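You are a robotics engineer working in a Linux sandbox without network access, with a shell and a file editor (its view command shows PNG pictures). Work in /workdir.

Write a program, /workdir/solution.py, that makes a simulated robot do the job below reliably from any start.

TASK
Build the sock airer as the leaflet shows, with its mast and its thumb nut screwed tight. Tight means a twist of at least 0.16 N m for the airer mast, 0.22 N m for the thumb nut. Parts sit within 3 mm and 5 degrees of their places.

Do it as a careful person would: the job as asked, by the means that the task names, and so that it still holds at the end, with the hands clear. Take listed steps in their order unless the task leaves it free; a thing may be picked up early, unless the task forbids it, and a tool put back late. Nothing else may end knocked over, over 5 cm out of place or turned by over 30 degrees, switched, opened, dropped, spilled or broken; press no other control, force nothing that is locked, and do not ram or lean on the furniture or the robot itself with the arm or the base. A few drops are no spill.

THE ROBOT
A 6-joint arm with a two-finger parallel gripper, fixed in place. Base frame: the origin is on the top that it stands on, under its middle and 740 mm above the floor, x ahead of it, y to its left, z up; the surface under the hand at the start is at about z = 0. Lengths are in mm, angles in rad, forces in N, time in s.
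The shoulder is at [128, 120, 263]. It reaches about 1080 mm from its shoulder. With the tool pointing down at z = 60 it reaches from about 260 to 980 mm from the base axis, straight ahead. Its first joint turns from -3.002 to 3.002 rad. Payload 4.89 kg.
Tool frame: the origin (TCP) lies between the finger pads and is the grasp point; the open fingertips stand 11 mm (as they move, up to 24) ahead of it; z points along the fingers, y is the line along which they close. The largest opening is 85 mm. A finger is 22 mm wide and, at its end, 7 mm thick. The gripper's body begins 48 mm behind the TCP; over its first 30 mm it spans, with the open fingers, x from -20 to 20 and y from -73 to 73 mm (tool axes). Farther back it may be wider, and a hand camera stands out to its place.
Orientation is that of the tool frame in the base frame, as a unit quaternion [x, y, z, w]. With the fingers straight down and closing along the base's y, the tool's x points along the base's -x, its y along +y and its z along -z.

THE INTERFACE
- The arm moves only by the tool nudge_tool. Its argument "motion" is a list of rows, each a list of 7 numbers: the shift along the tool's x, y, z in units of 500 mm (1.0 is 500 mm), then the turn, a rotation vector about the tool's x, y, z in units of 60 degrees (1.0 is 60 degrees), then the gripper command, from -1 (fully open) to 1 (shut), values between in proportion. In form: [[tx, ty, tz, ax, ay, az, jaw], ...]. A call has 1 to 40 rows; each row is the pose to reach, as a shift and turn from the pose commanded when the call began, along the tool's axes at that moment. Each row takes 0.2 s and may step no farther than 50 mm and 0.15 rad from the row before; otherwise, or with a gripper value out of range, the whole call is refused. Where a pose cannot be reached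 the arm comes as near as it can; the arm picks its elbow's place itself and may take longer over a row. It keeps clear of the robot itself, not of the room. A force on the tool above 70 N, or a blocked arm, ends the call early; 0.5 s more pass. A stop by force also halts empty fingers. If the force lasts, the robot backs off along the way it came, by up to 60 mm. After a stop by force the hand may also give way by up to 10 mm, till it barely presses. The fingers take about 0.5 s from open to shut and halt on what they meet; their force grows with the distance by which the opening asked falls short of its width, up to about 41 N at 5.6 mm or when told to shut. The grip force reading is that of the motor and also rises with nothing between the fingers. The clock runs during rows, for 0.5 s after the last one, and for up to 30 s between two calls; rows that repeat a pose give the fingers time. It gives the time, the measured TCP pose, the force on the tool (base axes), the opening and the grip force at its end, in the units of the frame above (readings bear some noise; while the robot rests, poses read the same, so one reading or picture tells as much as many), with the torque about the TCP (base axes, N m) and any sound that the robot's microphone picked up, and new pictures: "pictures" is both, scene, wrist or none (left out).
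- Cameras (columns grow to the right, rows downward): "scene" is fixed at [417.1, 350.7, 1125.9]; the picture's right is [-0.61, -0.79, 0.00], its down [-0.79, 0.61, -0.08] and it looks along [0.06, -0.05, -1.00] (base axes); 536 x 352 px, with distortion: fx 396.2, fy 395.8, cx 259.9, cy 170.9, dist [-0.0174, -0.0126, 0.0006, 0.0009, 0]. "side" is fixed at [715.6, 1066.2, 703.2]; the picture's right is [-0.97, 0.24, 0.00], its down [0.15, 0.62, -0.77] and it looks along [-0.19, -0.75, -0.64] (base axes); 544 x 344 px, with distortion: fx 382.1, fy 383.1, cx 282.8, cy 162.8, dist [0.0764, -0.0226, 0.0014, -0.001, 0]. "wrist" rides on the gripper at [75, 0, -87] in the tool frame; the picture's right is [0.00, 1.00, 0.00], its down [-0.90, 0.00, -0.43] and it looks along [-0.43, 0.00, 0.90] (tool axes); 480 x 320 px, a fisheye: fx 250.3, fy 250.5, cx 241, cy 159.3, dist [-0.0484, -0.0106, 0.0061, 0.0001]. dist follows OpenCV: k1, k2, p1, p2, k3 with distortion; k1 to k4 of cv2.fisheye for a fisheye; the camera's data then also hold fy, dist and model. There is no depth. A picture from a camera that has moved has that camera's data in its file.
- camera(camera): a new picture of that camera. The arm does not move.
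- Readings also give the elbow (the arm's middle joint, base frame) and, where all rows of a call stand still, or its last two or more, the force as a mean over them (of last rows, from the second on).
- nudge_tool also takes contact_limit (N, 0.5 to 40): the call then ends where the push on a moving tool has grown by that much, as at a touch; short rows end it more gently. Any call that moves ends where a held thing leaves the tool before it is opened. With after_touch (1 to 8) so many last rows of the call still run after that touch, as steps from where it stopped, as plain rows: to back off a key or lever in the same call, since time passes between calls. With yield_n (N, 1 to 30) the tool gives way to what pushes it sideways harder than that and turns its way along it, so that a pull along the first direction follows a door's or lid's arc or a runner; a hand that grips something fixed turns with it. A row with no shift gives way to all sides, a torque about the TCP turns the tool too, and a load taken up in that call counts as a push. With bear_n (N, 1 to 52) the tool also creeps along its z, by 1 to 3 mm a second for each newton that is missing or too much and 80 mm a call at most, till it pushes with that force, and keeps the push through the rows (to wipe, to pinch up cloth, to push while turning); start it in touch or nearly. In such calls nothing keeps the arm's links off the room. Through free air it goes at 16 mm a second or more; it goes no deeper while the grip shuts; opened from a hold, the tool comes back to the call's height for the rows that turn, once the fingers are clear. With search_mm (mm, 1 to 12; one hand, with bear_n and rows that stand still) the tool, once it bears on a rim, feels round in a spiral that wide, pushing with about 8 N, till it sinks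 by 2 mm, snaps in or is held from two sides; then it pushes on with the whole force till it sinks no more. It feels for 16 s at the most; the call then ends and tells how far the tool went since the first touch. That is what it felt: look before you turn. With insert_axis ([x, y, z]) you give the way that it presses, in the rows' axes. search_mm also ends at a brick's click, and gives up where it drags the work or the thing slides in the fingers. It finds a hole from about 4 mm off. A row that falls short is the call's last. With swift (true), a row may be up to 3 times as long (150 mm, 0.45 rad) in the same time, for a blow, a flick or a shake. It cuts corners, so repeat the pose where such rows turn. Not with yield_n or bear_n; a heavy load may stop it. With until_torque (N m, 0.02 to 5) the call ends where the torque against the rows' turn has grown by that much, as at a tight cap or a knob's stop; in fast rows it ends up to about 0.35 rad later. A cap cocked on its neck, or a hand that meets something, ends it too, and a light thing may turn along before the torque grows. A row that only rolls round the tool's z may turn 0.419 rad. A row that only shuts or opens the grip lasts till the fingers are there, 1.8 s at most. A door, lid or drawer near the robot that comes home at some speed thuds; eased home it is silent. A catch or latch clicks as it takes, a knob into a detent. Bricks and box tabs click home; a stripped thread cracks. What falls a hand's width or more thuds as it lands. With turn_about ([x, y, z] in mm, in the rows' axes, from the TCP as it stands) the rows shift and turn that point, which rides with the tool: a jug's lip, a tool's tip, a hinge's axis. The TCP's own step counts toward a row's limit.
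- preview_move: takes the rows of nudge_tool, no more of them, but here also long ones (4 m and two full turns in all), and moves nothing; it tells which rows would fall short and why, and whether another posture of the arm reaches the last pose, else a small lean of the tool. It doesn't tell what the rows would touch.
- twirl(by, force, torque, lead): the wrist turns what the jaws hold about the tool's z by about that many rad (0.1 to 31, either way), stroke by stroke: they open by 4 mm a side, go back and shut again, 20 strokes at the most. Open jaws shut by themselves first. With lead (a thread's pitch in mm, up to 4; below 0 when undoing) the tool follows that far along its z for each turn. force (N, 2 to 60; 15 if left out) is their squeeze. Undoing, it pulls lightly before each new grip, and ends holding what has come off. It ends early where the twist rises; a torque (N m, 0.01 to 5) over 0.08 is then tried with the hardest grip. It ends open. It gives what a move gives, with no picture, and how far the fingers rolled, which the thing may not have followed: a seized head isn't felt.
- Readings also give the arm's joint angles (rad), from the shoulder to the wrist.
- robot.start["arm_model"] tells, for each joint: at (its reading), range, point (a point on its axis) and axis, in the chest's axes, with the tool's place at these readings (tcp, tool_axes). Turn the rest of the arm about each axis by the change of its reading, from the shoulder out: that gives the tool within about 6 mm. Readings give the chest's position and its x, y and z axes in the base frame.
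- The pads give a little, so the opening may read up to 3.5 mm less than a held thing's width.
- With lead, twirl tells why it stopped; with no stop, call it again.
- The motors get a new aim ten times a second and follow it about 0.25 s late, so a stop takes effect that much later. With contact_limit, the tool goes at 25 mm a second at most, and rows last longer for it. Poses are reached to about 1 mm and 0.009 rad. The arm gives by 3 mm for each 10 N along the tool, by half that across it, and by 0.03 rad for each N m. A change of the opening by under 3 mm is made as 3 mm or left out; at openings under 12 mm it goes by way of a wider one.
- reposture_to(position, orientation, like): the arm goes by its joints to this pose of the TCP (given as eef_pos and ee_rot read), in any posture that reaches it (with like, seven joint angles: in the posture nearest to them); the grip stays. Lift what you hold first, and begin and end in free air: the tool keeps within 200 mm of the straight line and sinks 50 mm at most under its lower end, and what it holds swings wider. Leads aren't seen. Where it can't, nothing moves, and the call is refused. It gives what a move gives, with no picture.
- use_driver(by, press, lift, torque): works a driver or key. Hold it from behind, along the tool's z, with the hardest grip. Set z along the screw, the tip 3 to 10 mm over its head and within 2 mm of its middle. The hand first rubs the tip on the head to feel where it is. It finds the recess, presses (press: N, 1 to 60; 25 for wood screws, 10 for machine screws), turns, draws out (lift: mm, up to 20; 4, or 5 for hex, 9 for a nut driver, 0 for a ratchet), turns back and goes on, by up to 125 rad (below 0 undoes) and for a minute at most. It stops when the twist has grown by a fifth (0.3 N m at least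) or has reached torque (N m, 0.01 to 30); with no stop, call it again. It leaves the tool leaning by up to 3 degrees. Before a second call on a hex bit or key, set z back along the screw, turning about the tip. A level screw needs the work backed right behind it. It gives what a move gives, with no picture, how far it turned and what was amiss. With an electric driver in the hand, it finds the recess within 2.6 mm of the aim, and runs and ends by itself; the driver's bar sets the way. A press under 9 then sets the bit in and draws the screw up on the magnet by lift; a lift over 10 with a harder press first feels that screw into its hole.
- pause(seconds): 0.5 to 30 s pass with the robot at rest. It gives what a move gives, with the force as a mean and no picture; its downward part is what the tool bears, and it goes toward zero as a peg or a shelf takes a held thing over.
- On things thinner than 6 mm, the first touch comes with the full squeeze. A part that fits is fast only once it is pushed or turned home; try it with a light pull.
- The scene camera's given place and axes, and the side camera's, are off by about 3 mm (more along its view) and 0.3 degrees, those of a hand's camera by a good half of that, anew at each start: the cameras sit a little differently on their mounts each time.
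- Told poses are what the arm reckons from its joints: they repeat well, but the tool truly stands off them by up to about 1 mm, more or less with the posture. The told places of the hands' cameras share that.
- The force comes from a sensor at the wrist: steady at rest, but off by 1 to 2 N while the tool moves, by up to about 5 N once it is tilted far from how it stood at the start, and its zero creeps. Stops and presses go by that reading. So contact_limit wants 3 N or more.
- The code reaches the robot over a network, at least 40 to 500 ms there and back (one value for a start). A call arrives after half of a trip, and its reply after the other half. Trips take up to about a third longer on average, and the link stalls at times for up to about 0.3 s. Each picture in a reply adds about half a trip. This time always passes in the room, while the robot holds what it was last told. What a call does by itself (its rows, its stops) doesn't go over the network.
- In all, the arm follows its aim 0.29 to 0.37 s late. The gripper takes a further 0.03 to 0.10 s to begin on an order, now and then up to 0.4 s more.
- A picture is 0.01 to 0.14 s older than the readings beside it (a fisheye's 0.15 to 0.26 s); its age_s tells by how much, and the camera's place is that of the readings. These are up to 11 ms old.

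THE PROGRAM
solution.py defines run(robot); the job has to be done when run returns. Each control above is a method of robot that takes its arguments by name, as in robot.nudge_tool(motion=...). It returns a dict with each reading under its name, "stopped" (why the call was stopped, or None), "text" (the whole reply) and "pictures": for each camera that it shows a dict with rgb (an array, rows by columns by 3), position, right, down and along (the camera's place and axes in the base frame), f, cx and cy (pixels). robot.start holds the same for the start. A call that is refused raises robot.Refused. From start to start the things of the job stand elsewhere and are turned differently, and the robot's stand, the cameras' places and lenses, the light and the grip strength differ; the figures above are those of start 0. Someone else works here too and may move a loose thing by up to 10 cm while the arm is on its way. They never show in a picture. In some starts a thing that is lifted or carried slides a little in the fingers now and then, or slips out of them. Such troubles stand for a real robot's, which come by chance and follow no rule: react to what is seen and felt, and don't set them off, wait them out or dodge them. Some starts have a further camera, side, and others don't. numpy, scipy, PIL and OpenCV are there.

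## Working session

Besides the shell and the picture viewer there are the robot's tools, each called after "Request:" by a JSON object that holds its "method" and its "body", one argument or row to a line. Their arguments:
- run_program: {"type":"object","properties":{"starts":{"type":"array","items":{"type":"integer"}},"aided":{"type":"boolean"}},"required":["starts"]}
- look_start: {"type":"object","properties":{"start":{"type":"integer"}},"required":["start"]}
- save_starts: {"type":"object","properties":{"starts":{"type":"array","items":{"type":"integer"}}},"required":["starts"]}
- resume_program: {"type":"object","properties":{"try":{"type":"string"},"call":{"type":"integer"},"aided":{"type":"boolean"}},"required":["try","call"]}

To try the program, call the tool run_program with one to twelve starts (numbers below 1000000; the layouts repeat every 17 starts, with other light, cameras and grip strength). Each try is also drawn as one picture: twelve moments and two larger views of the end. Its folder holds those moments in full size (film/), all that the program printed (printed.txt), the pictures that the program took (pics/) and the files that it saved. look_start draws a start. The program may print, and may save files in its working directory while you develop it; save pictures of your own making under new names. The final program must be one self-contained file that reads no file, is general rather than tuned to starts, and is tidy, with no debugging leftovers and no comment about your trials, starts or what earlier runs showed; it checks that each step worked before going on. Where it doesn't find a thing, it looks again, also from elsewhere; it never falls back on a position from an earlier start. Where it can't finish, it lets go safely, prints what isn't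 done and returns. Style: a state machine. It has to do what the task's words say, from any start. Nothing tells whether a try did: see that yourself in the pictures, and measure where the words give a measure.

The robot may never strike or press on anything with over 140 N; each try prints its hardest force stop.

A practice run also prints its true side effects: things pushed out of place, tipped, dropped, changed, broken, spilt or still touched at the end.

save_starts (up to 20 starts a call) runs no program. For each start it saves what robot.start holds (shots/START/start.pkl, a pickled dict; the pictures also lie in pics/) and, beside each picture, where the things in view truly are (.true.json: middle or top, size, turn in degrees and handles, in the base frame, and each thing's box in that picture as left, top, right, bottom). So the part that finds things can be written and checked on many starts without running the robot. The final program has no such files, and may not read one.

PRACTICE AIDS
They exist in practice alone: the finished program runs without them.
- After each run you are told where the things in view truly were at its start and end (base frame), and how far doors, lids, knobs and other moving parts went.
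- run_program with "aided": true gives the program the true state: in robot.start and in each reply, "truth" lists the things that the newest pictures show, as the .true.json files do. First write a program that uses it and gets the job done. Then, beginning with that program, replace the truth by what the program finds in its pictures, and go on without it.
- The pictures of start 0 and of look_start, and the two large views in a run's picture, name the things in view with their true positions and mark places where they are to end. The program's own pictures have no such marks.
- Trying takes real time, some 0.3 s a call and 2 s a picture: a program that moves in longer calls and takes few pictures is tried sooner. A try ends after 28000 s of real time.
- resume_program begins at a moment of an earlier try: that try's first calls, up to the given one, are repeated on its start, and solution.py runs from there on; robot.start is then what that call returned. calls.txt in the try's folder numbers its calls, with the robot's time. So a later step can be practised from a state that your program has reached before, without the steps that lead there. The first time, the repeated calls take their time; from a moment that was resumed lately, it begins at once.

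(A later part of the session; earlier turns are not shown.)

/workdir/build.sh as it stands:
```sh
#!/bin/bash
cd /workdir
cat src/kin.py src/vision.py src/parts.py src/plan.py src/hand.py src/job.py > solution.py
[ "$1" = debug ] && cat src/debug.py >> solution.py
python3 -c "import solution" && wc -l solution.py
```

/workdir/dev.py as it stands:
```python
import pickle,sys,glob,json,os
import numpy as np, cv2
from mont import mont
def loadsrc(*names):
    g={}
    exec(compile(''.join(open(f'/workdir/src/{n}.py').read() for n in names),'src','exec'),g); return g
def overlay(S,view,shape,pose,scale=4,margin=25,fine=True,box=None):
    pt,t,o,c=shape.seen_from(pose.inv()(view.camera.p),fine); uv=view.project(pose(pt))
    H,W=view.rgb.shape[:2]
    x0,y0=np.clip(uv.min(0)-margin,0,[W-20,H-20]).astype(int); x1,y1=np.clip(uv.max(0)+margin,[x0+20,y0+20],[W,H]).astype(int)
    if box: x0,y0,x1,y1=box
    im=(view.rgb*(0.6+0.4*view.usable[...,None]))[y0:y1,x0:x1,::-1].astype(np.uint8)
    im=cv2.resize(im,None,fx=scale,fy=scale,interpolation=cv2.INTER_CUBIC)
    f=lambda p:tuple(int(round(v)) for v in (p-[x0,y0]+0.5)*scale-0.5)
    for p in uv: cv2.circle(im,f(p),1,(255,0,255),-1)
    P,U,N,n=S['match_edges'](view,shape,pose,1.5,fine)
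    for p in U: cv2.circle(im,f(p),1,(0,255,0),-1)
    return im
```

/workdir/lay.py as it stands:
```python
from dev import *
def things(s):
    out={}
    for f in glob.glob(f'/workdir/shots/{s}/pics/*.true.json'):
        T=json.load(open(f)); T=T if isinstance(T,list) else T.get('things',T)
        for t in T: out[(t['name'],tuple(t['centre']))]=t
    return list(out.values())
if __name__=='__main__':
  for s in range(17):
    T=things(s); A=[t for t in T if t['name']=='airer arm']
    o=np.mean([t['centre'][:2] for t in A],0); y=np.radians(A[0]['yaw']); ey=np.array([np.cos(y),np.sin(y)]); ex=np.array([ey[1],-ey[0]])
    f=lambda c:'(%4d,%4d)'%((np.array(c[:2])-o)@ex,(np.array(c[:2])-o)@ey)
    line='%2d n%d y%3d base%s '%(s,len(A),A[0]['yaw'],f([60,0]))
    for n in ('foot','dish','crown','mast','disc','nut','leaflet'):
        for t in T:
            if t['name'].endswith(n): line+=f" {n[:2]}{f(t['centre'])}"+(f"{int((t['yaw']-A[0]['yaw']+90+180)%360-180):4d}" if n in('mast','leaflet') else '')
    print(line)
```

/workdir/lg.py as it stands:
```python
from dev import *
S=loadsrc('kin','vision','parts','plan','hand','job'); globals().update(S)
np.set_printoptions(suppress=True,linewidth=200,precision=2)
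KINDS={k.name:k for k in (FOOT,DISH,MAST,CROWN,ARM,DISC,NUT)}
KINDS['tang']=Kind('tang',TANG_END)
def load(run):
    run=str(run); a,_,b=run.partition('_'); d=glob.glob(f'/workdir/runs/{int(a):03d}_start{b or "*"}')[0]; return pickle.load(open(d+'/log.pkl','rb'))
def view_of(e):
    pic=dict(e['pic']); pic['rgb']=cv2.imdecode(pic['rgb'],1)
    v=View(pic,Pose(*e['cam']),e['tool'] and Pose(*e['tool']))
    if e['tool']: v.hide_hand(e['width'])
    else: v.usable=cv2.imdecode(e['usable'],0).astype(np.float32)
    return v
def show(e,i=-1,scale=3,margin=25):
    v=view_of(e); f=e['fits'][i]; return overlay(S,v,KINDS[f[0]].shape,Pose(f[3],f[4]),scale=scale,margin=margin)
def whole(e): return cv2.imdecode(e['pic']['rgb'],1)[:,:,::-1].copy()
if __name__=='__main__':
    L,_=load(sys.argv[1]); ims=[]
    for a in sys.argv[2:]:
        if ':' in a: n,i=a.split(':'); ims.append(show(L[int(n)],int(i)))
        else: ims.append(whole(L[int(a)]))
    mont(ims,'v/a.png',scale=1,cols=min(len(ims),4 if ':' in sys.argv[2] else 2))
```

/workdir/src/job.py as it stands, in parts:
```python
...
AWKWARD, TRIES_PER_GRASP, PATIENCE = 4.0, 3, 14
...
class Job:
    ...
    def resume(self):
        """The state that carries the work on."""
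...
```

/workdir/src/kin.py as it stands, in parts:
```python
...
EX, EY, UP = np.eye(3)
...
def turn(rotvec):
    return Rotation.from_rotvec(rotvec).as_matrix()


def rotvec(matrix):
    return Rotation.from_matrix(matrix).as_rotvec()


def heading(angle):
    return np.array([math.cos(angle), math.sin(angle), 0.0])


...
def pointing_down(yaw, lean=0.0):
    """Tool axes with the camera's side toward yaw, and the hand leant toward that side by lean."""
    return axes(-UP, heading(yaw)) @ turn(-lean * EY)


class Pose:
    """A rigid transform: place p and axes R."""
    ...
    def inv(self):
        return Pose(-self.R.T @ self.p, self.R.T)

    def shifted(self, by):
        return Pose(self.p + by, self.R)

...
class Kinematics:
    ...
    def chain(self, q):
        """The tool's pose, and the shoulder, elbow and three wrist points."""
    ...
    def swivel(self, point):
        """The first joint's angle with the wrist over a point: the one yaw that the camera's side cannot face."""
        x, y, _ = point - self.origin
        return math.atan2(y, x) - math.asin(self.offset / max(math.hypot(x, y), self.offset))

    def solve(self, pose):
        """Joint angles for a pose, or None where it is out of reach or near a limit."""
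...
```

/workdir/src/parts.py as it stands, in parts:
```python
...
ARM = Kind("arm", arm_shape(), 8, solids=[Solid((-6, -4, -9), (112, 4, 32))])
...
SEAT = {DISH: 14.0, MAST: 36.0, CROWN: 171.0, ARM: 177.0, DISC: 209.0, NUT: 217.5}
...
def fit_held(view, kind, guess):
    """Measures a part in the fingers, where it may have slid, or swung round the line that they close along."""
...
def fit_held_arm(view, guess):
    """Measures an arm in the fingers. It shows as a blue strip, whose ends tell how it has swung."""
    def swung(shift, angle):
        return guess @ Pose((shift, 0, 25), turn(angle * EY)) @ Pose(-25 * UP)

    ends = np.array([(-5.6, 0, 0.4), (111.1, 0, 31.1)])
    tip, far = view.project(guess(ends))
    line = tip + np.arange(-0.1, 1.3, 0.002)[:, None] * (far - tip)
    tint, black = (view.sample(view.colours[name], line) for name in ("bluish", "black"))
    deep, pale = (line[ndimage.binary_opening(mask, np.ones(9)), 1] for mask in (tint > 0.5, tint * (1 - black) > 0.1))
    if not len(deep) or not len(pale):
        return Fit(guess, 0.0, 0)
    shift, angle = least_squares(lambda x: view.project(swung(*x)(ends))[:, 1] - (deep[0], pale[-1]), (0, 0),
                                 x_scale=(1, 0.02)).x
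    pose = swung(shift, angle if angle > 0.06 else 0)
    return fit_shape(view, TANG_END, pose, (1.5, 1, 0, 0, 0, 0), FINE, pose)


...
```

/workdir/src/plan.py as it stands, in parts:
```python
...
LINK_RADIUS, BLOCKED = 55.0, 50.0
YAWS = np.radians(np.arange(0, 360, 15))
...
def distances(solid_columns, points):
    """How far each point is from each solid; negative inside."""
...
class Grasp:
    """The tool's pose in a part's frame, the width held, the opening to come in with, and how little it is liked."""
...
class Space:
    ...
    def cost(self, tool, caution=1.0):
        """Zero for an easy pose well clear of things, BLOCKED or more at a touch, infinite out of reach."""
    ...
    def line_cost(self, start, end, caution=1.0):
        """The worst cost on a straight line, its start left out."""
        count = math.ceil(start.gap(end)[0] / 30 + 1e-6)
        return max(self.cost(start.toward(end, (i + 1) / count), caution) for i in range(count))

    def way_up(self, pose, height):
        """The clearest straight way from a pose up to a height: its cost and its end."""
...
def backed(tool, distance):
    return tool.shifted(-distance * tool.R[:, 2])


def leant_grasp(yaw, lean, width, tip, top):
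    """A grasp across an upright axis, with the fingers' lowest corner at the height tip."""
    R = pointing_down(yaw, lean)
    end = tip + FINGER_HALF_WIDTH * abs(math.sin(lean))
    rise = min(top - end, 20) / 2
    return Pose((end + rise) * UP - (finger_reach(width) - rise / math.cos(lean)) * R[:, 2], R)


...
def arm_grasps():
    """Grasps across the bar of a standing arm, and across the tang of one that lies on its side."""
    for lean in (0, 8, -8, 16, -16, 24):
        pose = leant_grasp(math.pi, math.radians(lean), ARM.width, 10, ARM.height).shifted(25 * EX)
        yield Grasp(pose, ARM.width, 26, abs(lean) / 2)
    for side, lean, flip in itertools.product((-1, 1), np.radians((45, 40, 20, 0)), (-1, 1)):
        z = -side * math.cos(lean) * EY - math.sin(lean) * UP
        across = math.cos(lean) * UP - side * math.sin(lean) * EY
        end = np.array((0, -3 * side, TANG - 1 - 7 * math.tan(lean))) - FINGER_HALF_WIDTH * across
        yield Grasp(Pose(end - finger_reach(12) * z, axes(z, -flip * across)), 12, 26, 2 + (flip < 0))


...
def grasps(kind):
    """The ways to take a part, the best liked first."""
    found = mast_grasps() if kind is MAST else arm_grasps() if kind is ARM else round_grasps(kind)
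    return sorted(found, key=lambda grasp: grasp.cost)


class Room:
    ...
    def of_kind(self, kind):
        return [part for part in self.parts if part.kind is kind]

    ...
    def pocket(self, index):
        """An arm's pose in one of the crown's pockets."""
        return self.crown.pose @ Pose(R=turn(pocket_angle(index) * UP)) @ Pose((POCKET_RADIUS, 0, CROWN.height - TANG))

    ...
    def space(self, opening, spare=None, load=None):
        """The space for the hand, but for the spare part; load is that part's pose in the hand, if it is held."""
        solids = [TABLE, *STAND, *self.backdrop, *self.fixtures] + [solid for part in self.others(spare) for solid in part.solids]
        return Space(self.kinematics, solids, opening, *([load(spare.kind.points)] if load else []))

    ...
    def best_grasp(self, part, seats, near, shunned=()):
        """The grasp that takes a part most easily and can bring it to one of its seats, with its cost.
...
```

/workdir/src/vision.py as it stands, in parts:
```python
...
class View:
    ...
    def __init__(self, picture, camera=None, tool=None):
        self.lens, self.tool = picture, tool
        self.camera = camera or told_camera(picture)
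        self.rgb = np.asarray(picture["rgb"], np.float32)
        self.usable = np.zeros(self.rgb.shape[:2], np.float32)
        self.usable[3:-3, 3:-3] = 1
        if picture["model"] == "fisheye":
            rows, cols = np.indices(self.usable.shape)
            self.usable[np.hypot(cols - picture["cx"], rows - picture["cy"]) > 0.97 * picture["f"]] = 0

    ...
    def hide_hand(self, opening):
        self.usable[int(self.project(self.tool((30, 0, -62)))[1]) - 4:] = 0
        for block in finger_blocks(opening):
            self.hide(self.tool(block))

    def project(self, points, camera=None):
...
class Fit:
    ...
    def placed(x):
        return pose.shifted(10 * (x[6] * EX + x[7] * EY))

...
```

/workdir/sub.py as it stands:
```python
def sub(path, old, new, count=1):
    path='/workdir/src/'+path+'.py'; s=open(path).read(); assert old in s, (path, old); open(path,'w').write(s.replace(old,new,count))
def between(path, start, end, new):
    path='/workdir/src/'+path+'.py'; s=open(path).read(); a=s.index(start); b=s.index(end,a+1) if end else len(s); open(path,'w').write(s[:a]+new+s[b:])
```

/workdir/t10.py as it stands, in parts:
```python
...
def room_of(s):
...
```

```bash
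cd /workdir && python3 - <<'EOF'
from sub import *
between('plan', '    for lean in (0, 8, -8, 16, -16, 24):', '    for side, lean, flip', '''    for lean, tip in itertools.product((0, 8, -8, 16, -16, 24), (10, 19.5)):
        pose = leant_grasp(math.pi, math.radians(lean), ARM.width, tip, ARM.height).shifted(25 * EX)
        yield Grasp(pose, ARM.width, 26, abs(lean) / 3 + 1.5 * (tip > 10))
''')
sub('vision', "        self.usable[int(self.project(self.tool((30, 0, -62)))[1]) - 4:] = 0\n", "        self.last_row = int(self.project(self.tool((30, 0, -62)))[1]) - 4\n        self.usable[self.last_row:] = 0\n")
sub('vision', "        self.usable[3:-3, 3:-3] = 1\n", "        self.usable[3:-3, 3:-3] = 1\n        self.last_row = len(self.usable)\n")
sub('parts', "        return guess @ Pose((shift, 0, 25), turn(angle * EY)) @ Pose(-25 * UP)\n", "        return guess @ Pose(shift * EX, turn(angle * EY))\n")
sub('parts', "angle if angle > 0.06 else 0)", "angle if angle > 0.06 and pale[-1] < view.last_row else 0)")
EOF
cat > t27.py <<'EOF'
from lg import *
for run,tcp in (('30_5',(25,30)),('26_0',(21,43.5)),('26_13',(21,43.5)),('26_5',(21,43.5)),('24_2',(21,43.5))):
    L,_=load(run); out=[]
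    for i,e in enumerate(L):
        if not (e['state']=='AIM' and e['part']=='arm' or run=='30_5' and 2<=i<7): continue
        v=view_of(e); g0=v.tool@Pose((tcp[0],0,tcp[1]),grasps(ARM)[0].pose.R).inv()
        f=fit_held(v,ARM,g0); d=g0.inv()@f.pose
        T=[t for t in e['truth'] if t['name'].endswith('arm')]; t=min(T,key=lambda t:np.linalg.norm(g0((53,0,11))-t['centre']))
        out.append('%d: x%.1f p%.0f/%d %.2f'%(i,d.p[0],math.degrees(rotvec(d.R)[1]),t['tilt'],f.share))
    print(run,' | '.join(out))
EOF
python3 t27.py; python3 t10.py 2 3 8 15 | cut -c1-200; ./build.sh debug
```

```text
30_5 2: x-0.9 p0/1 0.99 | 3: x-0.8 p0/2 0.95 | 4: x0.1 p4/6 0.98 | 5: x2.2 p11/15 0.96 | 6: x4.2 p17/21 0.88
26_0 28: x-1.1 p0/1 0.81 | 32: x-0.5 p0/0 0.93 | 36: x-1.2 p0/1 0.99 | 40: x-2.8 p0/4 0.98 | 44: x-0.2 p0/2 0.95 | 48: x-10.3 p23/24 0.98 | 49: x-12.4 p34/36 0.84 | 50: x-12.7 p50/53 1.00
26_13 34: x-1.3 p0/0 0.92 | 38: x-0.8 p0/1 0.99 | 42: x-1.6 p-0/1 0.98 | 46: x-0.7 p0/1 0.95 | 50: x0.2 p-0/1 0.98 | 54: x-6.1 p0/3 0.99 | 55: x-7.4 p4/5 0.97 | 59: x-0.8 p0/1 0.99
26_5 31: x-0.4 p-0/1 0.98 | 35: x-1.6 p-0/1 0.76 | 39: x-0.5 p0/2 1.00 | 43: x-1.5 p0/1 1.00 | 47: x-0.8 p-0/1 0.99 | 51: x-0.8 p0/2 0.94
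24_2 28: x-4.7 p-0/0 0.98 | 36: x-5.7 p-0/1 0.93 | 42: x-5.4 p0/1 0.83 | 46: x-5.3 p0/1 0.93 | 54: x-5.6 p-0/1 0.92 | 58: x-5.8 p0/1 0.88
 2 di:0.0/0.0 ma:0.6/2.0 cr:0.0/0.1 ar:0.0/0.8 ar:2.7/3.1 arm:NONE ar:0.0/1.0 ar:0.0/0.3 ar:0.0/0.1 di:0.0/0.0 nu:0.7/0.7 1s
 3 di:0.0/0.0 ma:0.2/0.3 cr:0.0/0.1 ar:0.0/0.2 ar:0.0/0.9 ar:2.7/4.9 ar:0.0/2.5 ar:1.5/5.2 ar:4.2/6.7 di:0.0/0.0 nu:2.0/2.1 1s
 8 di:0.0/0.0 ma:1.8/3.2 cr:0.0/0.1 ar:0.0/0.2 ar:0.0/0.4 ar:0.0/0.8 ar:0.0/2.6 ar:1.5/5.3 ar:4.2/6.7 di:0.5/0.6 nu:1.3/1.5 2s
15 di:0.0/0.0 ma:0.2/0.4 cr:0.0/0.6 ar:0.0/0.2 ar:0.0/0.4 ar:0.0/3.9 ar:0.0/2.5 ar:1.5/5.2 ar:4.2/6.7 di:0.0/0.1 nu:2.7/2.7 2s
1730 solution.py
```

```bash
cd /workdir && cat > t29.py <<'EOF'
from t10 import *
s,which=2,2
st,r,F=room_of(s); ax=r.foot.pose.p*[1,1,0]
A=r.of_kind(ARM); p=A[which]
print('leaflet',F.inv()(r.fixtures[-1].pose.p), 'arm',F.inv()(p.pose.p),'base',F.inv()(r.kinematics.origin))
for g in [g for g in grasps(ARM) if g.width==8]:
    sp=r.space(g.opening,p); t=p.pose@g.pose; q=r.kinematics.solve(t)
    if q is None: continue
    joints=np.array(r.kinematics.chain(q)[1][1:]); links=np.linspace(joints[:-1],joints[1:],5)[1:].reshape(-1,3)
    gl=distances(sp.solids,links).min(1)-LINK_RADIUS; gh=(distances(sp.solids,t(sp.balls[:,:3]))-sp.balls[:,3]).min(1)
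    print('%.1f'%g.cost,g.pose.R[:,2],'link',gl.argmin(),gl.min().round(1),'hand',gh.argmin(),gh.min().round(1),'%.1f %.1f %.1f'%(sp.cost(t),sp.line_cost(t,backed(t,80)),sp.way_up(backed(t,80),280)[0]), 'leaflet idx',3+len(r.fixtures)-1)
EOF
python3 t29.py; grep -n "fixtures" runs/024_start2/log.txt
```

```text
leaflet [  2.36 106.47   0.  ] arm [-218.26  -52.76   22.5 ] base [ 532.76 -323.69  263.1 ]
0.0 [ 0.  0. -1.] link 27 113.9 hand 9 2.0 0.2 0.0 0.0 leaflet idx 27
1.5 [ 0.  0. -1.] link 27 117.1 hand 9 3.0 0.0 0.0 0.0 leaflet idx 27
2.7 [ 0.14 -0.   -0.99] link 27 138.9 hand 9 3.1 0.2 0.0 0.0 leaflet idx 27
2.7 [-0.14  0.   -0.99] link 27 88.0 hand 9 0.7 2.4 0.0 0.0 leaflet idx 27
4.2 [ 0.14 -0.   -0.99] link 27 142.7 hand 9 3.6 0.0 0.0 0.0 leaflet idx 27
4.2 [-0.14  0.   -0.99] link 27 90.7 hand 9 5.5 0.0 0.0 0.0 leaflet idx 27
5.3 [ 0.28 -0.   -0.96] link 27 161.8 hand 9 3.1 0.2 0.0 0.0 leaflet idx 27
5.3 [-0.28  0.   -0.96] link 27 60.6 hand 9 -0.1 52.7 0.0 0.0 leaflet idx 27
6.8 [ 0.28 -0.   -0.96] link 27 166.1 hand 9 4.3 0.0 0.0 0.0 leaflet idx 27
6.8 [-0.28  0.   -0.96] link 27 63.4 hand 9 8.4 0.0 0.0 0.0 leaflet idx 27
8.0 [ 0.41 -0.   -0.91] link 29 157.1 hand 9 3.1 0.3 0.0 0.0 leaflet idx 27
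9.5 [ 0.41 -0.   -0.91] link 29 166.8 hand 9 5.0 0.0 0.0 0.0 leaflet idx 27
21:    fixtures 21 [array([ 263., -173.,    0.]), array([-4., 98.,  0.])]
```

```bash
cd /workdir && cat > t29.py <<'EOF'
from t10 import *
for s in range(17):
    st,r,F=room_of(s); ax=r.foot.pose.p*[1,1,0]; q0=r.kinematics.swivel(ax)
    for p in r.parts[1:4]: p.pose=Pose(ax+SEAT[p.kind]*UP)
    r.crown.pose=Pose(ax+171*UP,turn((q0+math.pi/6)*UP)); r.frame=F
    for p in r.parts[-2:]: p.pose=None
    A=sorted(r.of_kind(ARM),key=lambda a:np.linalg.norm(a.middle-ax)); here=Pose(R=pointing_down(0)); out=[]
    free=[(0,Pose(ax+(0,0,260)+200*heading(q0+2),turn(y*UP))) for y in YAWS[::3]]
    for p in A:
        c0=r.best_grasp(p,free,here)[0]; r2=copy.copy(r); r2.fixtures=r.fixtures+[so.placed(r.pocket(i)) for i in range(6) for so in ARM.solids]
        c1=r2.best_grasp(p,free,here)[0]; out.append('%.1f/%.1f'%(c0,c1))
    print(s,' '.join(out),flush=True)
EOF
python3 t29.py
```

```text
0 0.4/7.4 0.7/0.8 2.4/2.4 0.4/0.4 0.6/0.6 0.9/0.9
1 0.5/0.5 0.5/0.5 0.7/0.7 0.7/0.7 0.8/0.8 0.5/0.5
2 0.5/10.1 1.7/3.4 1.0/1.0 1.0/1.0 0.7/0.7 0.4/0.4
3 0.5/3.7 1.2/1.2 0.4/0.4 2.5/2.5 5.3/5.3 6.8/6.8
4 0.4/0.9 0.7/0.7 1.0/1.0 0.4/0.4 0.9/0.9 2.8/2.8
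5 1.0/1.0 0.5/0.5 0.7/0.7 1.2/1.2 1.0/1.0 0.4/0.4
6 0.4/0.5 0.6/0.6 0.4/0.4 0.4/0.4 0.9/0.9 2.3/2.3
7 0.4/0.4 0.4/0.4 0.7/0.7 0.6/0.6 2.4/2.4 0.9/0.9
8 2.5/2.5 5.3/5.3 6.8/6.8 1.0/1.0 0.7/0.7 0.4/0.4
9 0.4/0.4 0.6/0.6 0.4/0.4 0.4/0.4 0.6/0.6 0.4/0.4
10 0.4/0.4 0.4/0.4 0.9/0.9 0.6/0.6 2.3/2.3 0.4/0.4
11 1.0/1.0 0.5/0.5 0.7/0.7 1.2/1.2 0.4/0.4 1.3/1.3
12 0.4/0.4 0.7/0.7 2.4/2.4 0.4/0.4 0.6/0.6 0.9/0.9
13 0.5/1.3 0.7/0.7 0.5/0.5 0.5/0.5 0.7/0.7 0.8/0.8
14 0.5/0.5 1.2/1.2 0.4/0.4 1.0/1.0 1.0/1.0 2.8/2.8
15 1.0/4.2 0.7/0.7 0.4/0.4 2.5/2.5 5.3/5.3 6.8/6.8
16 0.4/0.4 0.7/0.7 0.4/0.4 0.6/0.6 2.2/2.2 3.8/3.8
```

Request:
{"method": "run_program", "body": {
  "starts": [18,20,21,23,24,25,26,27,28,29,31,33],
  "aided": true
}}

```text
start 18: the program ran to its end; ended at 834 s after 281 calls; force stops 0; side effects: none; picture: runs/031_start18/film.png
truly, at the start (base frame, mm): airer foot middle [375.0, -539.0, 25.0], turned 80.0 degrees; drip dish middle [135.0, -429.0, 11.0], turned 65.0 degrees; slotted crown middle [215.0, -232.0, 12.0], turned 44.0 degrees; airer arm middle [416.0, -223.0, 34.0], turned 0.0 degrees; airer arm middle [416.0, -265.0, 34.0], turned 0.0 degrees; airer arm middle [416.0, -307.0, 34.0], turned 0.0 degrees; airer arm middle [416.0, -743.0, 34.0], turned 0.0 degrees; airer arm middle [416.0, -785.0, 34.0], turned 0.0 degrees; airer arm middle [416.0, -827.0, 34.0], turned 0.0 degrees; locking disc middle [233.0, -797.0, 12.0], turned 64.0 degrees; airer mast middle [91.0, -687.0, 15.0], turned -94.0 degrees; thumb nut middle [207.0, -566.0, 13.0], turned -15.0 degrees; sock airer leaflet middle [611.0, -476.0, 133.0], turned -87.0 degrees
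truly, at the end (base frame, mm): airer foot middle [375.0, -539.0, 25.0], turned 80.0 degrees; drip dish middle [375.0, -540.0, 25.0], turned 63.0 degrees; slotted crown middle [374.0, -539.0, 183.0], turned 15.0 degrees; airer arm middle [304.0, -557.0, 189.0], turned -166.0 degrees; airer arm middle [425.0, -591.0, 189.0], turned -45.0 degrees; airer arm middle [355.0, -609.0, 189.0], turned -105.0 degrees; airer arm middle [393.0, -469.0, 189.0], turned 75.0 degrees; airer arm middle [324.0, -488.0, 189.0], turned 135.0 degrees; airer arm middle [444.0, -521.0, 189.0], turned 15.0 degrees; locking disc middle [374.0, -539.0, 213.0], turned 31.0 degrees; airer mast middle [375.0, -539.0, 133.0], turned -23.0 degrees; thumb nut middle [375.0, -539.0, 230.0], turned -38.0 degrees; sock airer leaflet middle [611.0, -476.0, 133.0], turned -87.0 degrees
insert, mast: it stays 13 mm over its seat
release, mast: stopped in row 2: the arm was blocked; the commanded pose is now the measured one
calls 281 views 61 real 836 s

start 20: the program ran to its end; ended at 940 s after 291 calls; force stops 0; side effects: none; picture: runs/031_start20/film.png
truly, at the start (base frame, mm): airer foot middle [578.0, 169.0, 25.0], turned 142.0 degrees; drip dish middle [524.0, 424.0, 11.0], turned -123.0 degrees; slotted crown middle [390.0, 191.0, 12.0], turned -49.0 degrees; airer arm middle [773.0, 326.0, 34.0], turned -45.0 degrees; airer arm middle [743.0, 296.0, 34.0], turned -45.0 degrees; airer arm middle [713.0, 267.0, 34.0], turned -45.0 degrees; airer arm middle [405.0, -42.0, 34.0], turned -45.0 degrees; airer arm middle [375.0, -71.0, 34.0], turned -45.0 degrees; airer arm middle [346.0, -101.0, 34.0], turned -45.0 degrees; locking disc middle [486.0, 21.0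, 4.0], turned -89.0 degrees; airer mast middle [416.0, 103.0, 15.0], turned 50.0 degrees; thumb nut middle [227.0, 191.0, 13.0], turned 47.0 degrees; sock airer leaflet middle [698.0, -22.0, 133.0], turned -136.0 degrees; wool rinse flask cap middle [405.0, -366.0, 177.0], turned -133.0 degrees; wool rinse flask middle [405.0, -366.0, 93.0], turned -133.0 degrees
truly, at the end (base frame, mm): airer foot middle [578.0, 169.0, 25.0], turned 142.0 degrees; drip dish middle [578.0, 169.0, 25.0], turned -123.0 degrees; slotted crown middle [578.0, 169.0, 184.0], turned -27.0 degrees; airer arm middle [518.0, 130.0, 189.0], turned -147.0 degrees; airer arm middle [643.0, 137.0, 189.0], turned -27.0 degrees; airer arm middle [514.0, 202.0, 189.0], turned 153.0 degrees; airer arm middle [639.0, 208.0, 189.0], turned 33.0 degrees; airer arm middle [575.0, 241.0, 189.0], turned 93.0 degrees; airer arm middle [582.0, 97.0, 189.0], turned -87.0 degrees; locking disc middle [578.0, 169.0, 213.0], turned -114.0 degrees; airer mast middle [578.0, 169.0, 134.0], turned 76.0 degrees; thumb nut middle [578.0, 169.0, 230.0], turned 26.0 degrees; sock airer leaflet middle [698.0, -22.0, 133.0], turned -136.0 degrees
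insert, arm: it stays 2 mm over its seat
insert, arm: it stays 2 mm over its seat
calls 291 views 63 real 945 s

start 21: the program ran to its end; ended at 857 s after 276 calls; force stops 0; side effects: none; picture: runs/031_start21/film.png
truly, at the start (base frame, mm): airer foot middle [631.0, 98.0, 25.0], turned 51.0 degrees; drip dish middle [541.0, 335.0, 11.0], turned -128.0 degrees; slotted crown middle [699.0, 560.0, 12.0], turned -84.0 degrees; airer arm middle [914.0, 326.0, 34.0], turned -45.0 degrees; airer arm middle [885.0, 296.0, 34.0], turned -45.0 degrees; airer arm middle [855.0, 267.0, 34.0], turned -45.0 degrees; airer arm middle [547.0, -42.0, 34.0], turned -45.0 degrees; airer arm middle [517.0, -71.0, 34.0], turned -45.0 degrees; airer arm middle [487.0, -101.0, 34.0], turned -45.0 degrees; locking disc middle [387.0, 225.0, 4.0], turned 41.0 degrees; airer mast middle [486.0, -235.0, 15.0], turned -157.0 degrees; thumb nut middle [344.0, -137.0, 13.0], turned 87.0 degrees
truly, at the end (base frame, mm): airer foot middle [631.0, 98.0, 25.0], turned 51.0 degrees; drip dish middle [631.0, 98.0, 25.0], turned -129.0 degrees; slotted crown middle [631.0, 98.0, 183.0], turned -36.0 degrees; airer arm middle [624.0, 26.0, 189.0], turned -96.0 degrees; airer arm middle [639.0, 170.0, 189.0], turned 84.0 degrees; airer arm middle [690.0, 56.0, 189.0], turned -36.0 degrees; airer arm middle [565.0, 69.0, 189.0], turned -156.0 degrees; airer arm middle [698.0, 127.0, 189.0], turned 24.0 degrees; airer arm middle [573.0, 140.0, 189.0], turned 144.0 degrees; locking disc middle [631.0, 98.0, 213.0], turned 7.0 degrees; airer mast middle [631.0, 98.0, 133.0], turned 1.0 degrees; thumb nut middle [631.0, 98.0, 230.0], turned -3.0 degrees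; sock airer leaflet middle [810.0, -67.0, 133.0], turned -136.0 degrees
calls 276 views 61 real 792 s

start 23: the program ran to its end; ended at 1183 s after 478 calls; force stops 0; side effects: none; picture: runs/031_start23/film.png
truly, at the start (base frame, mm): airer foot middle [509.0, -264.0, 25.0], turned -179.0 degrees; drip dish middle [693.0, -219.0, 11.0], turned -177.0 degrees; slotted crown middle [604.0, -419.0, 12.0], turned 96.0 degrees; airer arm middle [877.0, -416.0, 34.0], turned -90.0 degrees; airer arm middle [835.0, -416.0, 34.0], turned -90.0 degrees; airer arm middle [793.0, -416.0, 34.0], turned -90.0 degrees; airer arm middle [357.0, -416.0, 34.0], turned -90.0 degrees; airer arm middle [315.0, -416.0, 34.0], turned -90.0 degrees; airer arm middle [273.0, -416.0, 34.0], turned -90.0 degrees; locking disc middle [184.0, -265.0, 8.0], turned -13.0 degrees; airer mast middle [358.0, -106.0, 15.0], turned -86.0 degrees; thumb nut middle [140.0, -410.0, 13.0], turned -146.0 degrees; sock airer leaflet middle [643.0, -604.0, 133.0], turned 175.0 degrees; wool rinse flask cap middle [128.0, -645.0, 177.0], turned -178.0 degrees
truly, at the end (base frame, mm): airer foot middle [509.0, -264.0, 25.0], turned -179.0 degrees; drip dish middle [509.0, -264.0, 25.0], turned -179.0 degrees; slotted crown middle [510.0, -264.0, 184.0], turned -17.0 degrees; airer arm middle [877.0, -416.0, 34.0], turned -90.0 degrees; airer arm middle [835.0, -416.0, 34.0], turned -90.0 degrees; airer arm middle [793.0, -416.0, 34.0], turned -90.0 degrees; airer arm middle [737.0, -83.0, 21.0], turned 0.0 degrees; airer arm middle [717.0, -163.0, 21.0], turned 0.0 degrees; airer arm middle [273.0, -416.0, 34.0], turned -90.0 degrees; locking disc middle [184.0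, -265.0, 8.0], turned -13.0 degrees; airer mast middle [509.0, -264.0, 134.0], turned 40.0 degrees; thumb nut middle [140.0, -410.0, 13.0], turned -146.0 degrees
grasp, crown: it slipped out of the fingers
insert, arm: it stays 17 mm over its seat
insert, arm: it stays 16 mm over its seat
insert, arm: it stays 16 mm over its seat
insert, arm: it stays 17 mm over its seat
insert, arm: it stays 16 mm over its seat
aim, arm: the crown is not seen on the mast
insert, arm: it stays 17 mm over its seat
insert, arm: it stays 17 mm over its seat
aim, arm: the crown is not seen on the mast
aim, arm: the crown is not seen on the mast
insert, arm: it stays 16 mm over its seat
aim, arm: the crown is not seen on the mast
insert, arm: it stays 16 mm over its seat
insert, arm: it stays 16 mm over its seat
not done: arm, arm, arm, arm, arm, arm, disc, nut
calls 478 views 59 real 1182 s

start 24: the program ran to its end; ended at 995 s after 322 calls; force stops 0; side effects: none; picture: runs/031_start24/film.png
truly, at the start (base frame, mm): airer foot middle [492.0, 301.0, 25.0], turned -106.0 degrees; drip dish middle [598.0, 512.0, 11.0], turned -90.0 degrees; slotted crown middle [933.0, 536.0, 12.0], turned -97.0 degrees; airer arm middle [844.0, 397.0, 34.0], turned -45.0 degrees; airer arm middle [814.0, 367.0, 34.0], turned -45.0 degrees; airer arm middle [784.0, 337.0, 34.0], turned -45.0 degrees; airer arm middle [476.0, 29.0, 34.0], turned -45.0 degrees; airer arm middle [446.0, -1.0, 34.0], turned -45.0 degrees; airer arm middle [416.0, -30.0, 34.0], turned -45.0 degrees; locking disc middle [646.0, 225.0, 4.0], turned -166.0 degrees; airer mast middle [375.0, -131.0, 15.0], turned -160.0 degrees; thumb nut middle [366.0, 184.0, 21.0], turned -141.0 degrees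; wool rinse flask cap middle [476.0, -295.0, 177.0], turned -133.0 degrees; wool rinse flask middle [476.0, -295.0, 93.0], turned -133.0 degrees; washing line carton middle [384.0, -389.0, 40.0], turned -133.0 degrees; sock airer leaflet middle [780.0, 70.0, 133.0], turned -134.0 degrees
truly, at the end (base frame, mm): airer foot middle [492.0, 301.0, 25.0], turned -106.0 degrees; drip dish middle [492.0, 301.0, 25.0], turned -90.0 degrees; slotted crown middle [492.0, 300.0, 183.0], turned -26.0 degrees; airer arm middle [497.0, 228.0, 189.0], turned -86.0 degrees; airer arm middle [557.0, 269.0, 189.0], turned -26.0 degrees; airer arm middle [552.0, 340.0, 189.0], turned 33.0 degrees; airer arm middle [432.0, 261.0, 189.0], turned -146.0 degrees; airer arm middle [427.0, 333.0, 189.0], turned 154.0 degrees; airer arm middle [488.0, 373.0, 189.0], turned 94.0 degrees; locking disc middle [491.0, 301.0, 213.0], turned 143.0 degrees; airer mast middle [492.0, 301.0, 133.0], turned 57.0 degrees; thumb nut middle [492.0, 301.0, 230.0], turned 163.0 degrees; sock airer leaflet middle [780.0, 70.0, 133.0], turned -134.0 degrees
aim, arm: it has swung in the fingers
grasp, disc: the disc is not where it was
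calls 322 views 73 real 960 s

start 25: the program ran to its end; ended at 1094 s after 441 calls; force stops 0; side effects: none; picture: runs/031_start25/film.png
truly, at the start (base frame, mm): airer foot middle [497.0, 90.0, 25.0], turned -44.0 degrees; drip dish middle [462.0, 559.0, 11.0], turned 64.0 degrees; slotted crown middle [657.0, 166.0, 12.0], turned -116.0 degrees; airer arm middle [773.0, 326.0, 34.0], turned -45.0 degrees; airer arm middle [743.0, 296.0, 34.0], turned -45.0 degrees; airer arm middle [714.0, 266.0, 34.0], turned -45.0 degrees; airer arm middle [405.0, -42.0, 34.0], turned -45.0 degrees; airer arm middle [375.0, -71.0, 34.0], turned -45.0 degrees; airer arm middle [346.0, -101.0, 34.0], turned -45.0 degrees; locking disc middle [580.0, 300.0, 4.0], turned 84.0 degrees; airer mast middle [377.0, 107.0, 15.0], turned -115.0 degrees; thumb nut middle [294.0, 183.0, 13.0], turned 98.0 degrees; wool rinse flask cap middle [405.0, -366.0, 177.0], turned -133.0 degrees; wool rinse flask middle [405.0, -366.0, 93.0], turned -133.0 degrees; sock airer leaflet middle [669.0, -64.0, 133.0], turned -135.0 degrees; washing line carton middle [313.0, -459.0, 40.0], turned -133.0 degrees
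truly, at the end (base frame, mm): airer foot middle [497.0, 90.0, 25.0], turned -44.0 degrees; drip dish middle [497.0, 91.0, 25.0], turned 64.0 degrees; slotted crown middle [497.0, 89.0, 183.0], turned -98.0 degrees; airer arm middle [506.0, 161.0, 187.0], turned 82.0 degrees; airer arm middle [487.0, 18.0, 187.0], turned -98.0 degrees; airer arm middle [563.0, 117.0, 187.0], turned 22.0 degrees; airer arm middle [440.0, 134.0, 187.0], turned 142.0 degrees; airer arm middle [553.0, 45.0, 187.0], turned -38.0 degrees; airer arm middle [430.0, 63.0, 187.0], turned -158.0 degrees; locking disc middle [517.0, 116.0, 213.0], turned 83.0 degrees; airer mast middle [497.0, 90.0, 133.0], turned 15.0 degrees; thumb nut middle [294.0, 183.0, 13.0], turned 98.0 degrees; sock airer leaflet middle [669.0, -64.0, 133.0], turned -135.0 degrees
check, disc: it has not stayed in its seat
grasp, disc: the fingers did not get round it
grasp, disc: it slipped out of the fingers
seek, disc: the disc is nowhere to be seen
seek, disc: the disc is nowhere to be seen
seek, disc: the disc is nowhere to be seen
seek, disc: the disc is nowhere to be seen
seek, disc: the disc is nowhere to be seen
seek, disc: the disc is nowhere to be seen
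seek, disc: the disc is nowhere to be seen
seek, disc: the disc is nowhere to be seen
seek, disc: the disc is nowhere to be seen
seek, disc: the disc is nowhere to be seen
seek, disc: the disc is nowhere to be seen
not done: disc, nut
calls 441 views 135 real 847 s

start 26: the program ran to its end; ended at 277 s after 131 calls; force stops 0; side effects: none; picture: runs/031_start26/film.png
truly, at the start (base frame, mm): airer foot middle [485.0, -277.0, 25.0], turned -137.0 degrees; drip dish middle [718.0, -127.0, 11.0], turned -38.0 degrees; slotted crown middle [909.0, -249.0, 12.0], turned 109.0 degrees; airer arm middle [827.0, -366.0, 34.0], turned -90.0 degrees; airer arm middle [785.0, -366.0, 34.0], turned -90.0 degrees; airer arm middle [743.0, -366.0, 34.0], turned -90.0 degrees; airer arm middle [307.0, -366.0, 34.0], turned -90.0 degrees; airer arm middle [265.0, -366.0, 34.0], turned -90.0 degrees; airer arm middle [223.0, -366.0, 34.0], turned -90.0 degrees; locking disc middle [515.0, -97.0, 4.0], turned 12.0 degrees; airer mast middle [102.0, -254.0, 16.0], turned 16.0 degrees; thumb nut middle [177.0, -361.0, 15.0], turned -1.0 degrees
truly, at the end (base frame, mm): airer foot middle [485.0, -277.0, 25.0], turned -137.0 degrees; drip dish middle [484.0, -277.0, 25.0], turned -38.0 degrees; slotted crown middle [909.0, -249.0, 12.0], turned 109.0 degrees; airer arm middle [827.0, -366.0, 34.0], turned -90.0 degrees; airer arm middle [785.0, -366.0, 34.0], turned -90.0 degrees; airer arm middle [743.0, -366.0, 34.0], turned -90.0 degrees; airer arm middle [307.0, -366.0, 34.0], turned -90.0 degrees; airer arm middle [265.0, -366.0, 34.0], turned -90.0 degrees; airer arm middle [223.0, -366.0, 34.0], turned -90.0 degrees; locking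 disc middle [515.0, -97.0, 4.0], turned 12.0 degrees; airer mast middle [101.0, -249.0, 16.0], turned 99.0 degrees; thumb nut middle [177.0, -361.0, 15.0], turned -1.0 degrees; wool rinse flask cap middle [78.0, -595.0, 177.0], turned -178.0 degrees; wool rinse flask middle [78.0, -595.0, 93.0], turned -178.0 degrees
grasp, mast: it has moved
grasp, mast: the arm fell short
grasp, mast: the arm fell short
grasp, mast: the arm fell short
grasp, mast: the arm fell short
grasp, mast: the arm fell short
grasp, mast: the arm fell short
grasp, mast: the arm fell short
grasp, mast: the arm fell short
grasp, mast: the arm fell short
grasp, mast: the arm fell short
grasp, mast: there is no room to take it
grasp, mast: there is no room to take it
grasp, mast: there is no room to take it
not done: mast, crown, arm, arm, arm, arm, arm, arm, disc, nut
calls 131 views 32 real 198 s

start 27: the program ran to its end; ended at 785 s after 267 calls; force stops 0; side effects: none; picture: runs/031_start27/film.png
truly, at the start (base frame, mm): airer foot middle [584.0, -316.0, 25.0], turned 95.0 degrees; drip dish middle [954.0, -131.0, 11.0], turned 136.0 degrees; slotted crown middle [972.0, -409.0, 12.0], turned -122.0 degrees; airer arm middle [877.0, -416.0, 34.0], turned -90.0 degrees; airer arm middle [835.0, -416.0, 34.0], turned -90.0 degrees; airer arm middle [793.0, -416.0, 34.0], turned -90.0 degrees; airer arm middle [357.0, -416.0, 34.0], turned -90.0 degrees; airer arm middle [315.0, -416.0, 34.0], turned -90.0 degrees; airer arm middle [273.0, -416.0, 34.0], turned -90.0 degrees; locking disc middle [314.0, -131.0, 4.0], turned 125.0 degrees; airer mast middle [454.0, -122.0, 15.0], turned -54.0 degrees; thumb nut middle [556.0, -471.0, 13.0], turned -89.0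 degrees
truly, at the end (base frame, mm): airer foot middle [584.0, -316.0, 25.0], turned 94.0 degrees; drip dish middle [584.0, -316.0, 25.0], turned 136.0 degrees; slotted crown middle [584.0, -316.0, 183.0], turned -167.0 degrees; airer arm middle [513.0, -332.0, 189.0], turned -168.0 degrees; airer arm middle [606.0, -247.0, 189.0], turned 72.0 degrees; airer arm middle [535.0, -263.0, 189.0], turned 133.0 degrees; airer arm middle [633.0, -370.0, 189.0], turned -48.0 degrees; airer arm middle [562.0, -385.0, 189.0], turned -107.0 degrees; airer arm middle [655.0, -301.0, 189.0], turned 12.0 degrees; locking disc middle [584.0, -315.0, 213.0], turned 64.0 degrees; airer mast middle [584.0, -316.0, 133.0], turned -39.0 degrees; thumb nut middle [584.0, -316.0, 230.0], turned -159.0 degrees; sock airer leaflet middle [544.0, -619.0, 133.0], turned -177.0 degrees
calls 267 views 61 real 878 s

start 28: the program ran to its end; ended at 923 s after 328 calls; force stops 0; side effects: none; picture: runs/031_start28/film.png
truly, at the start (base frame, mm): airer foot middle [476.0, 289.0, 25.0], turned 43.0 degrees; drip dish middle [668.0, 190.0, 11.0], turned -12.0 degrees; slotted crown middle [767.0, 500.0, 12.0], turned 88.0 degrees; airer arm middle [844.0, 326.0, 34.0], turned -45.0 degrees; airer arm middle [814.0, 296.0, 34.0], turned -45.0 degrees; airer arm middle [784.0, 267.0, 34.0], turned -45.0 degrees; airer arm middle [476.0, -42.0, 34.0], turned -45.0 degrees; airer arm middle [446.0, -71.0, 34.0], turned -45.0 degrees; airer arm middle [416.0, -101.0, 34.0], turned -45.0 degrees; locking disc middle [523.0, 131.0, 4.0], turned 13.0 degrees; airer mast middle [523.0, -17.0, 18.0], turned -164.0 degrees; thumb nut middle [294.0, -4.0, 21.0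], turned -179.0 degrees; wool rinse flask cap middle [476.0, -366.0, 177.0], turned -133.0 degrees; sock airer leaflet middle [765.0, -23.0, 133.0], turned -135.0 degrees; wool rinse flask middle [476.0, -366.0, 93.0], turned -133.0 degrees; washing line carton middle [384.0, -459.0, 40.0], turned -133.0 degrees
truly, at the end (base frame, mm): airer foot middle [476.0, 290.0, 25.0], turned 43.0 degrees; drip dish middle [475.0, 290.0, 25.0], turned -15.0 degrees; slotted crown middle [476.0, 289.0, 184.0], turned 99.0 degrees; airer arm middle [466.0, 360.0, 189.0], turned 98.0 degrees; airer arm middle [420.0, 244.0, 189.0], turned -141.0 degrees; airer arm middle [409.0, 315.0, 189.0], turned 159.0 degrees; airer arm middle [543.0, 262.0, 189.0], turned -22.0 degrees; airer arm middle [533.0, 333.0, 189.0], turned 37.0 degrees; airer arm middle [487.0, 218.0, 189.0], turned -81.0 degrees; locking disc middle [476.0, 289.0, 213.0], turned -37.0 degrees; airer mast middle [476.0, 290.0, 134.0], turned 113.0 degrees; thumb nut middle [476.0, 290.0, 230.0], turned 133.0 degrees
insert, arm: it stays 3 mm over its seat
insert, arm: it stays 2 mm over its seat
calls 328 views 63 real 982 s

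start 29: the program ran to its end; ended at 765 s after 277 calls; force stops 0; side effects: none; picture: runs/031_start29/film.png
truly, at the start (base frame, mm): airer foot middle [428.0, 318.0, 25.0], turned -98.0 degrees; drip dish middle [591.0, 573.0, 11.0], turned 119.0 degrees; slotted crown middle [603.0, 161.0, 12.0], turned 85.0 degrees; airer arm middle [844.0, 397.0, 34.0], turned -45.0 degrees; airer arm middle [814.0, 367.0, 34.0], turned -45.0 degrees; airer arm middle [784.0, 337.0, 34.0], turned -45.0 degrees; airer arm middle [476.0, 29.0, 34.0], turned -45.0 degrees; airer arm middle [446.0, -1.0, 34.0], turned -45.0 degrees; airer arm middle [416.0, -30.0, 34.0], turned -45.0 degrees; locking disc middle [543.0, 62.0, 4.0], turned 16.0 degrees; airer mast middle [359.0, -68.0, 15.0], turned 162.0 degrees; thumb nut middle [536.0, -123.0, 13.0], turned 172.0 degrees
truly, at the end (base frame, mm): airer foot middle [428.0, 318.0, 25.0], turned -98.0 degrees; drip dish middle [428.0, 318.0, 25.0], turned 119.0 degrees; slotted crown middle [428.0, 318.0, 183.0], turned 118.0 degrees; airer arm middle [461.0, 254.0, 189.0], turned -62.0 degrees; airer arm middle [395.0, 382.0, 189.0], turned 117.0 degrees; airer arm middle [500.0, 314.0, 189.0], turned -3.0 degrees; airer arm middle [389.0, 257.0, 189.0], turned -123.0 degrees; airer arm middle [467.0, 379.0, 189.0], turned 57.0 degrees; airer arm middle [356.0, 321.0, 189.0], turned 177.0 degrees; locking disc middle [428.0, 319.0, 213.0], turned -18.0 degrees; airer mast middle [428.0, 318.0, 133.0], turned 69.0 degrees; thumb nut middle [428.0, 318.0, 230.0], turned 145.0 degrees
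calls 277 views 63 real 758 s

start 31: the program ran to its end; ended at 1030 s after 356 calls; force stops 0; side effects: none; picture: runs/031_start31/film.png
truly, at the start (base frame, mm): airer foot middle [634.0, 98.0, 25.0], turned 45.0 degrees; drip dish middle [624.0, 458.0, 11.0], turned 76.0 degrees; slotted crown middle [816.0, 598.0, 12.0], turned 167.0 degrees; airer arm middle [914.0, 326.0, 34.0], turned -45.0 degrees; airer arm middle [885.0, 296.0, 34.0], turned -45.0 degrees; airer arm middle [855.0, 267.0, 34.0], turned -45.0 degrees; airer arm middle [547.0, -42.0, 34.0], turned -45.0 degrees; airer arm middle [517.0, -71.0, 34.0], turned -45.0 degrees; airer arm middle [487.0, -101.0, 34.0], turned -45.0 degrees; locking disc middle [606.0, 277.0, 4.0], turned -43.0 degrees; airer mast middle [499.0, 38.0, 23.0], turned 0.0 degrees; thumb nut middle [407.0, -157.0, 13.0], turned 113.0 degrees; wool rinse flask cap middle [547.0, -366.0, 177.0], turned -133.0 degrees; wool rinse flask middle [547.0, -366.0, 93.0], turned -133.0 degrees; washing line carton middle [454.0, -459.0, 40.0], turned -133.0 degrees
truly, at the end (base frame, mm): airer foot middle [631.0, 96.0, 25.0], turned 46.0 degrees; drip dish middle [630.0, 97.0, 25.0], turned 76.0 degrees; slotted crown middle [630.0, 96.0, 183.0], turned -159.0 degrees; airer arm middle [642.0, 167.0, 189.0], turned 81.0 degrees; airer arm middle [619.0, 25.0, 189.0], turned -99.0 degrees; airer arm middle [687.0, 50.0, 189.0], turned -39.0 degrees; airer arm middle [563.0, 70.0, 189.0], turned -159.0 degrees; airer arm middle [698.0, 121.0, 189.0], turned 21.0 degrees; airer arm middle [574.0, 142.0, 189.0], turned 141.0 degrees; locking disc middle [631.0, 96.0, 213.0], turned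 -77.0 degrees; airer mast middle [631.0, 96.0, 133.0], turned 27.0 degrees; thumb nut middle [631.0, 96.0, 230.0], turned 75.0 degrees; sock airer leaflet middle [857.0, -5.0, 133.0], turned -140.0 degrees
grasp, dish: it has moved
insert, arm: it met no seat
check, disc: it has not stayed in its seat
grasp, disc: the fingers did not get round it
grasp, disc: the fingers did not get round it
grasp, disc: the fingers did not get round it
calls 356 views 74 real 1032 s

start 33: the program ran to its end; ended at 841 s after 302 calls; force stops 0; side effects: none; picture: runs/031_start33/film.png
truly, at the start (base frame, mm): airer foot middle [506.0, 284.0, 25.0], turned 140.0 degrees; drip dish middle [554.0, 492.0, 11.0], turned 31.0 degrees; slotted crown middle [634.0, 379.0, 12.0], turned 53.0 degrees; airer arm middle [808.0, 361.0, 34.0], turned -45.0 degrees; airer arm middle [779.0, 331.0, 34.0], turned -45.0 degrees; airer arm middle [749.0, 302.0, 34.0], turned -45.0 degrees; airer arm middle [441.0, -6.0, 34.0], turned -45.0 degrees; airer arm middle [411.0, -36.0, 34.0], turned -45.0 degrees; airer arm middle [381.0, -66.0, 34.0], turned -45.0 degrees; locking disc middle [602.0, 132.0, 4.0], turned 28.0 degrees; airer mast middle [283.0, 65.0, 21.0], turned -114.0 degrees; thumb nut middle [350.0, 308.0, 13.0], turned 18.0 degrees; wool rinse flask cap middle [441.0, -330.0, 177.0], turned -133.0 degrees; wool rinse flask middle [441.0, -330.0, 93.0], turned -133.0 degrees; sock airer leaflet middle [716.0, -19.0, 133.0], turned -132.0 degrees; washing line carton middle [348.0, -424.0, 40.0], turned -133.0 degrees
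truly, at the end (base frame, mm): airer foot middle [506.0, 284.0, 25.0], turned 140.0 degrees; drip dish middle [506.0, 284.0, 25.0], turned 30.0 degrees; slotted crown middle [506.0, 284.0, 184.0], turned 115.0 degrees; airer arm middle [549.0, 342.0, 189.0], turned 54.0 degrees; airer arm middle [578.0, 276.0, 189.0], turned -6.0 degrees; airer arm middle [434.0, 291.0, 189.0], turned 174.0 degrees; airer arm middle [464.0, 225.0, 189.0], turned -126.0 degrees; airer arm middle [536.0, 218.0, 189.0], turned -66.0 degrees; airer arm middle [477.0, 350.0, 189.0], turned 114.0 degrees; locking disc middle [506.0, 284.0, 213.0], turned 2.0 degrees; airer mast middle [506.0, 284.0, 134.0], turned 101.0 degrees; thumb nut middle [506.0, 284.0, 230.0], turned -9.0 degrees; sock airer leaflet middle [716.0, -19.0, 133.0], turned -132.0 degrees
aim, arm: it has swung in the fingers
calls 302 views 64 real 831 s
```

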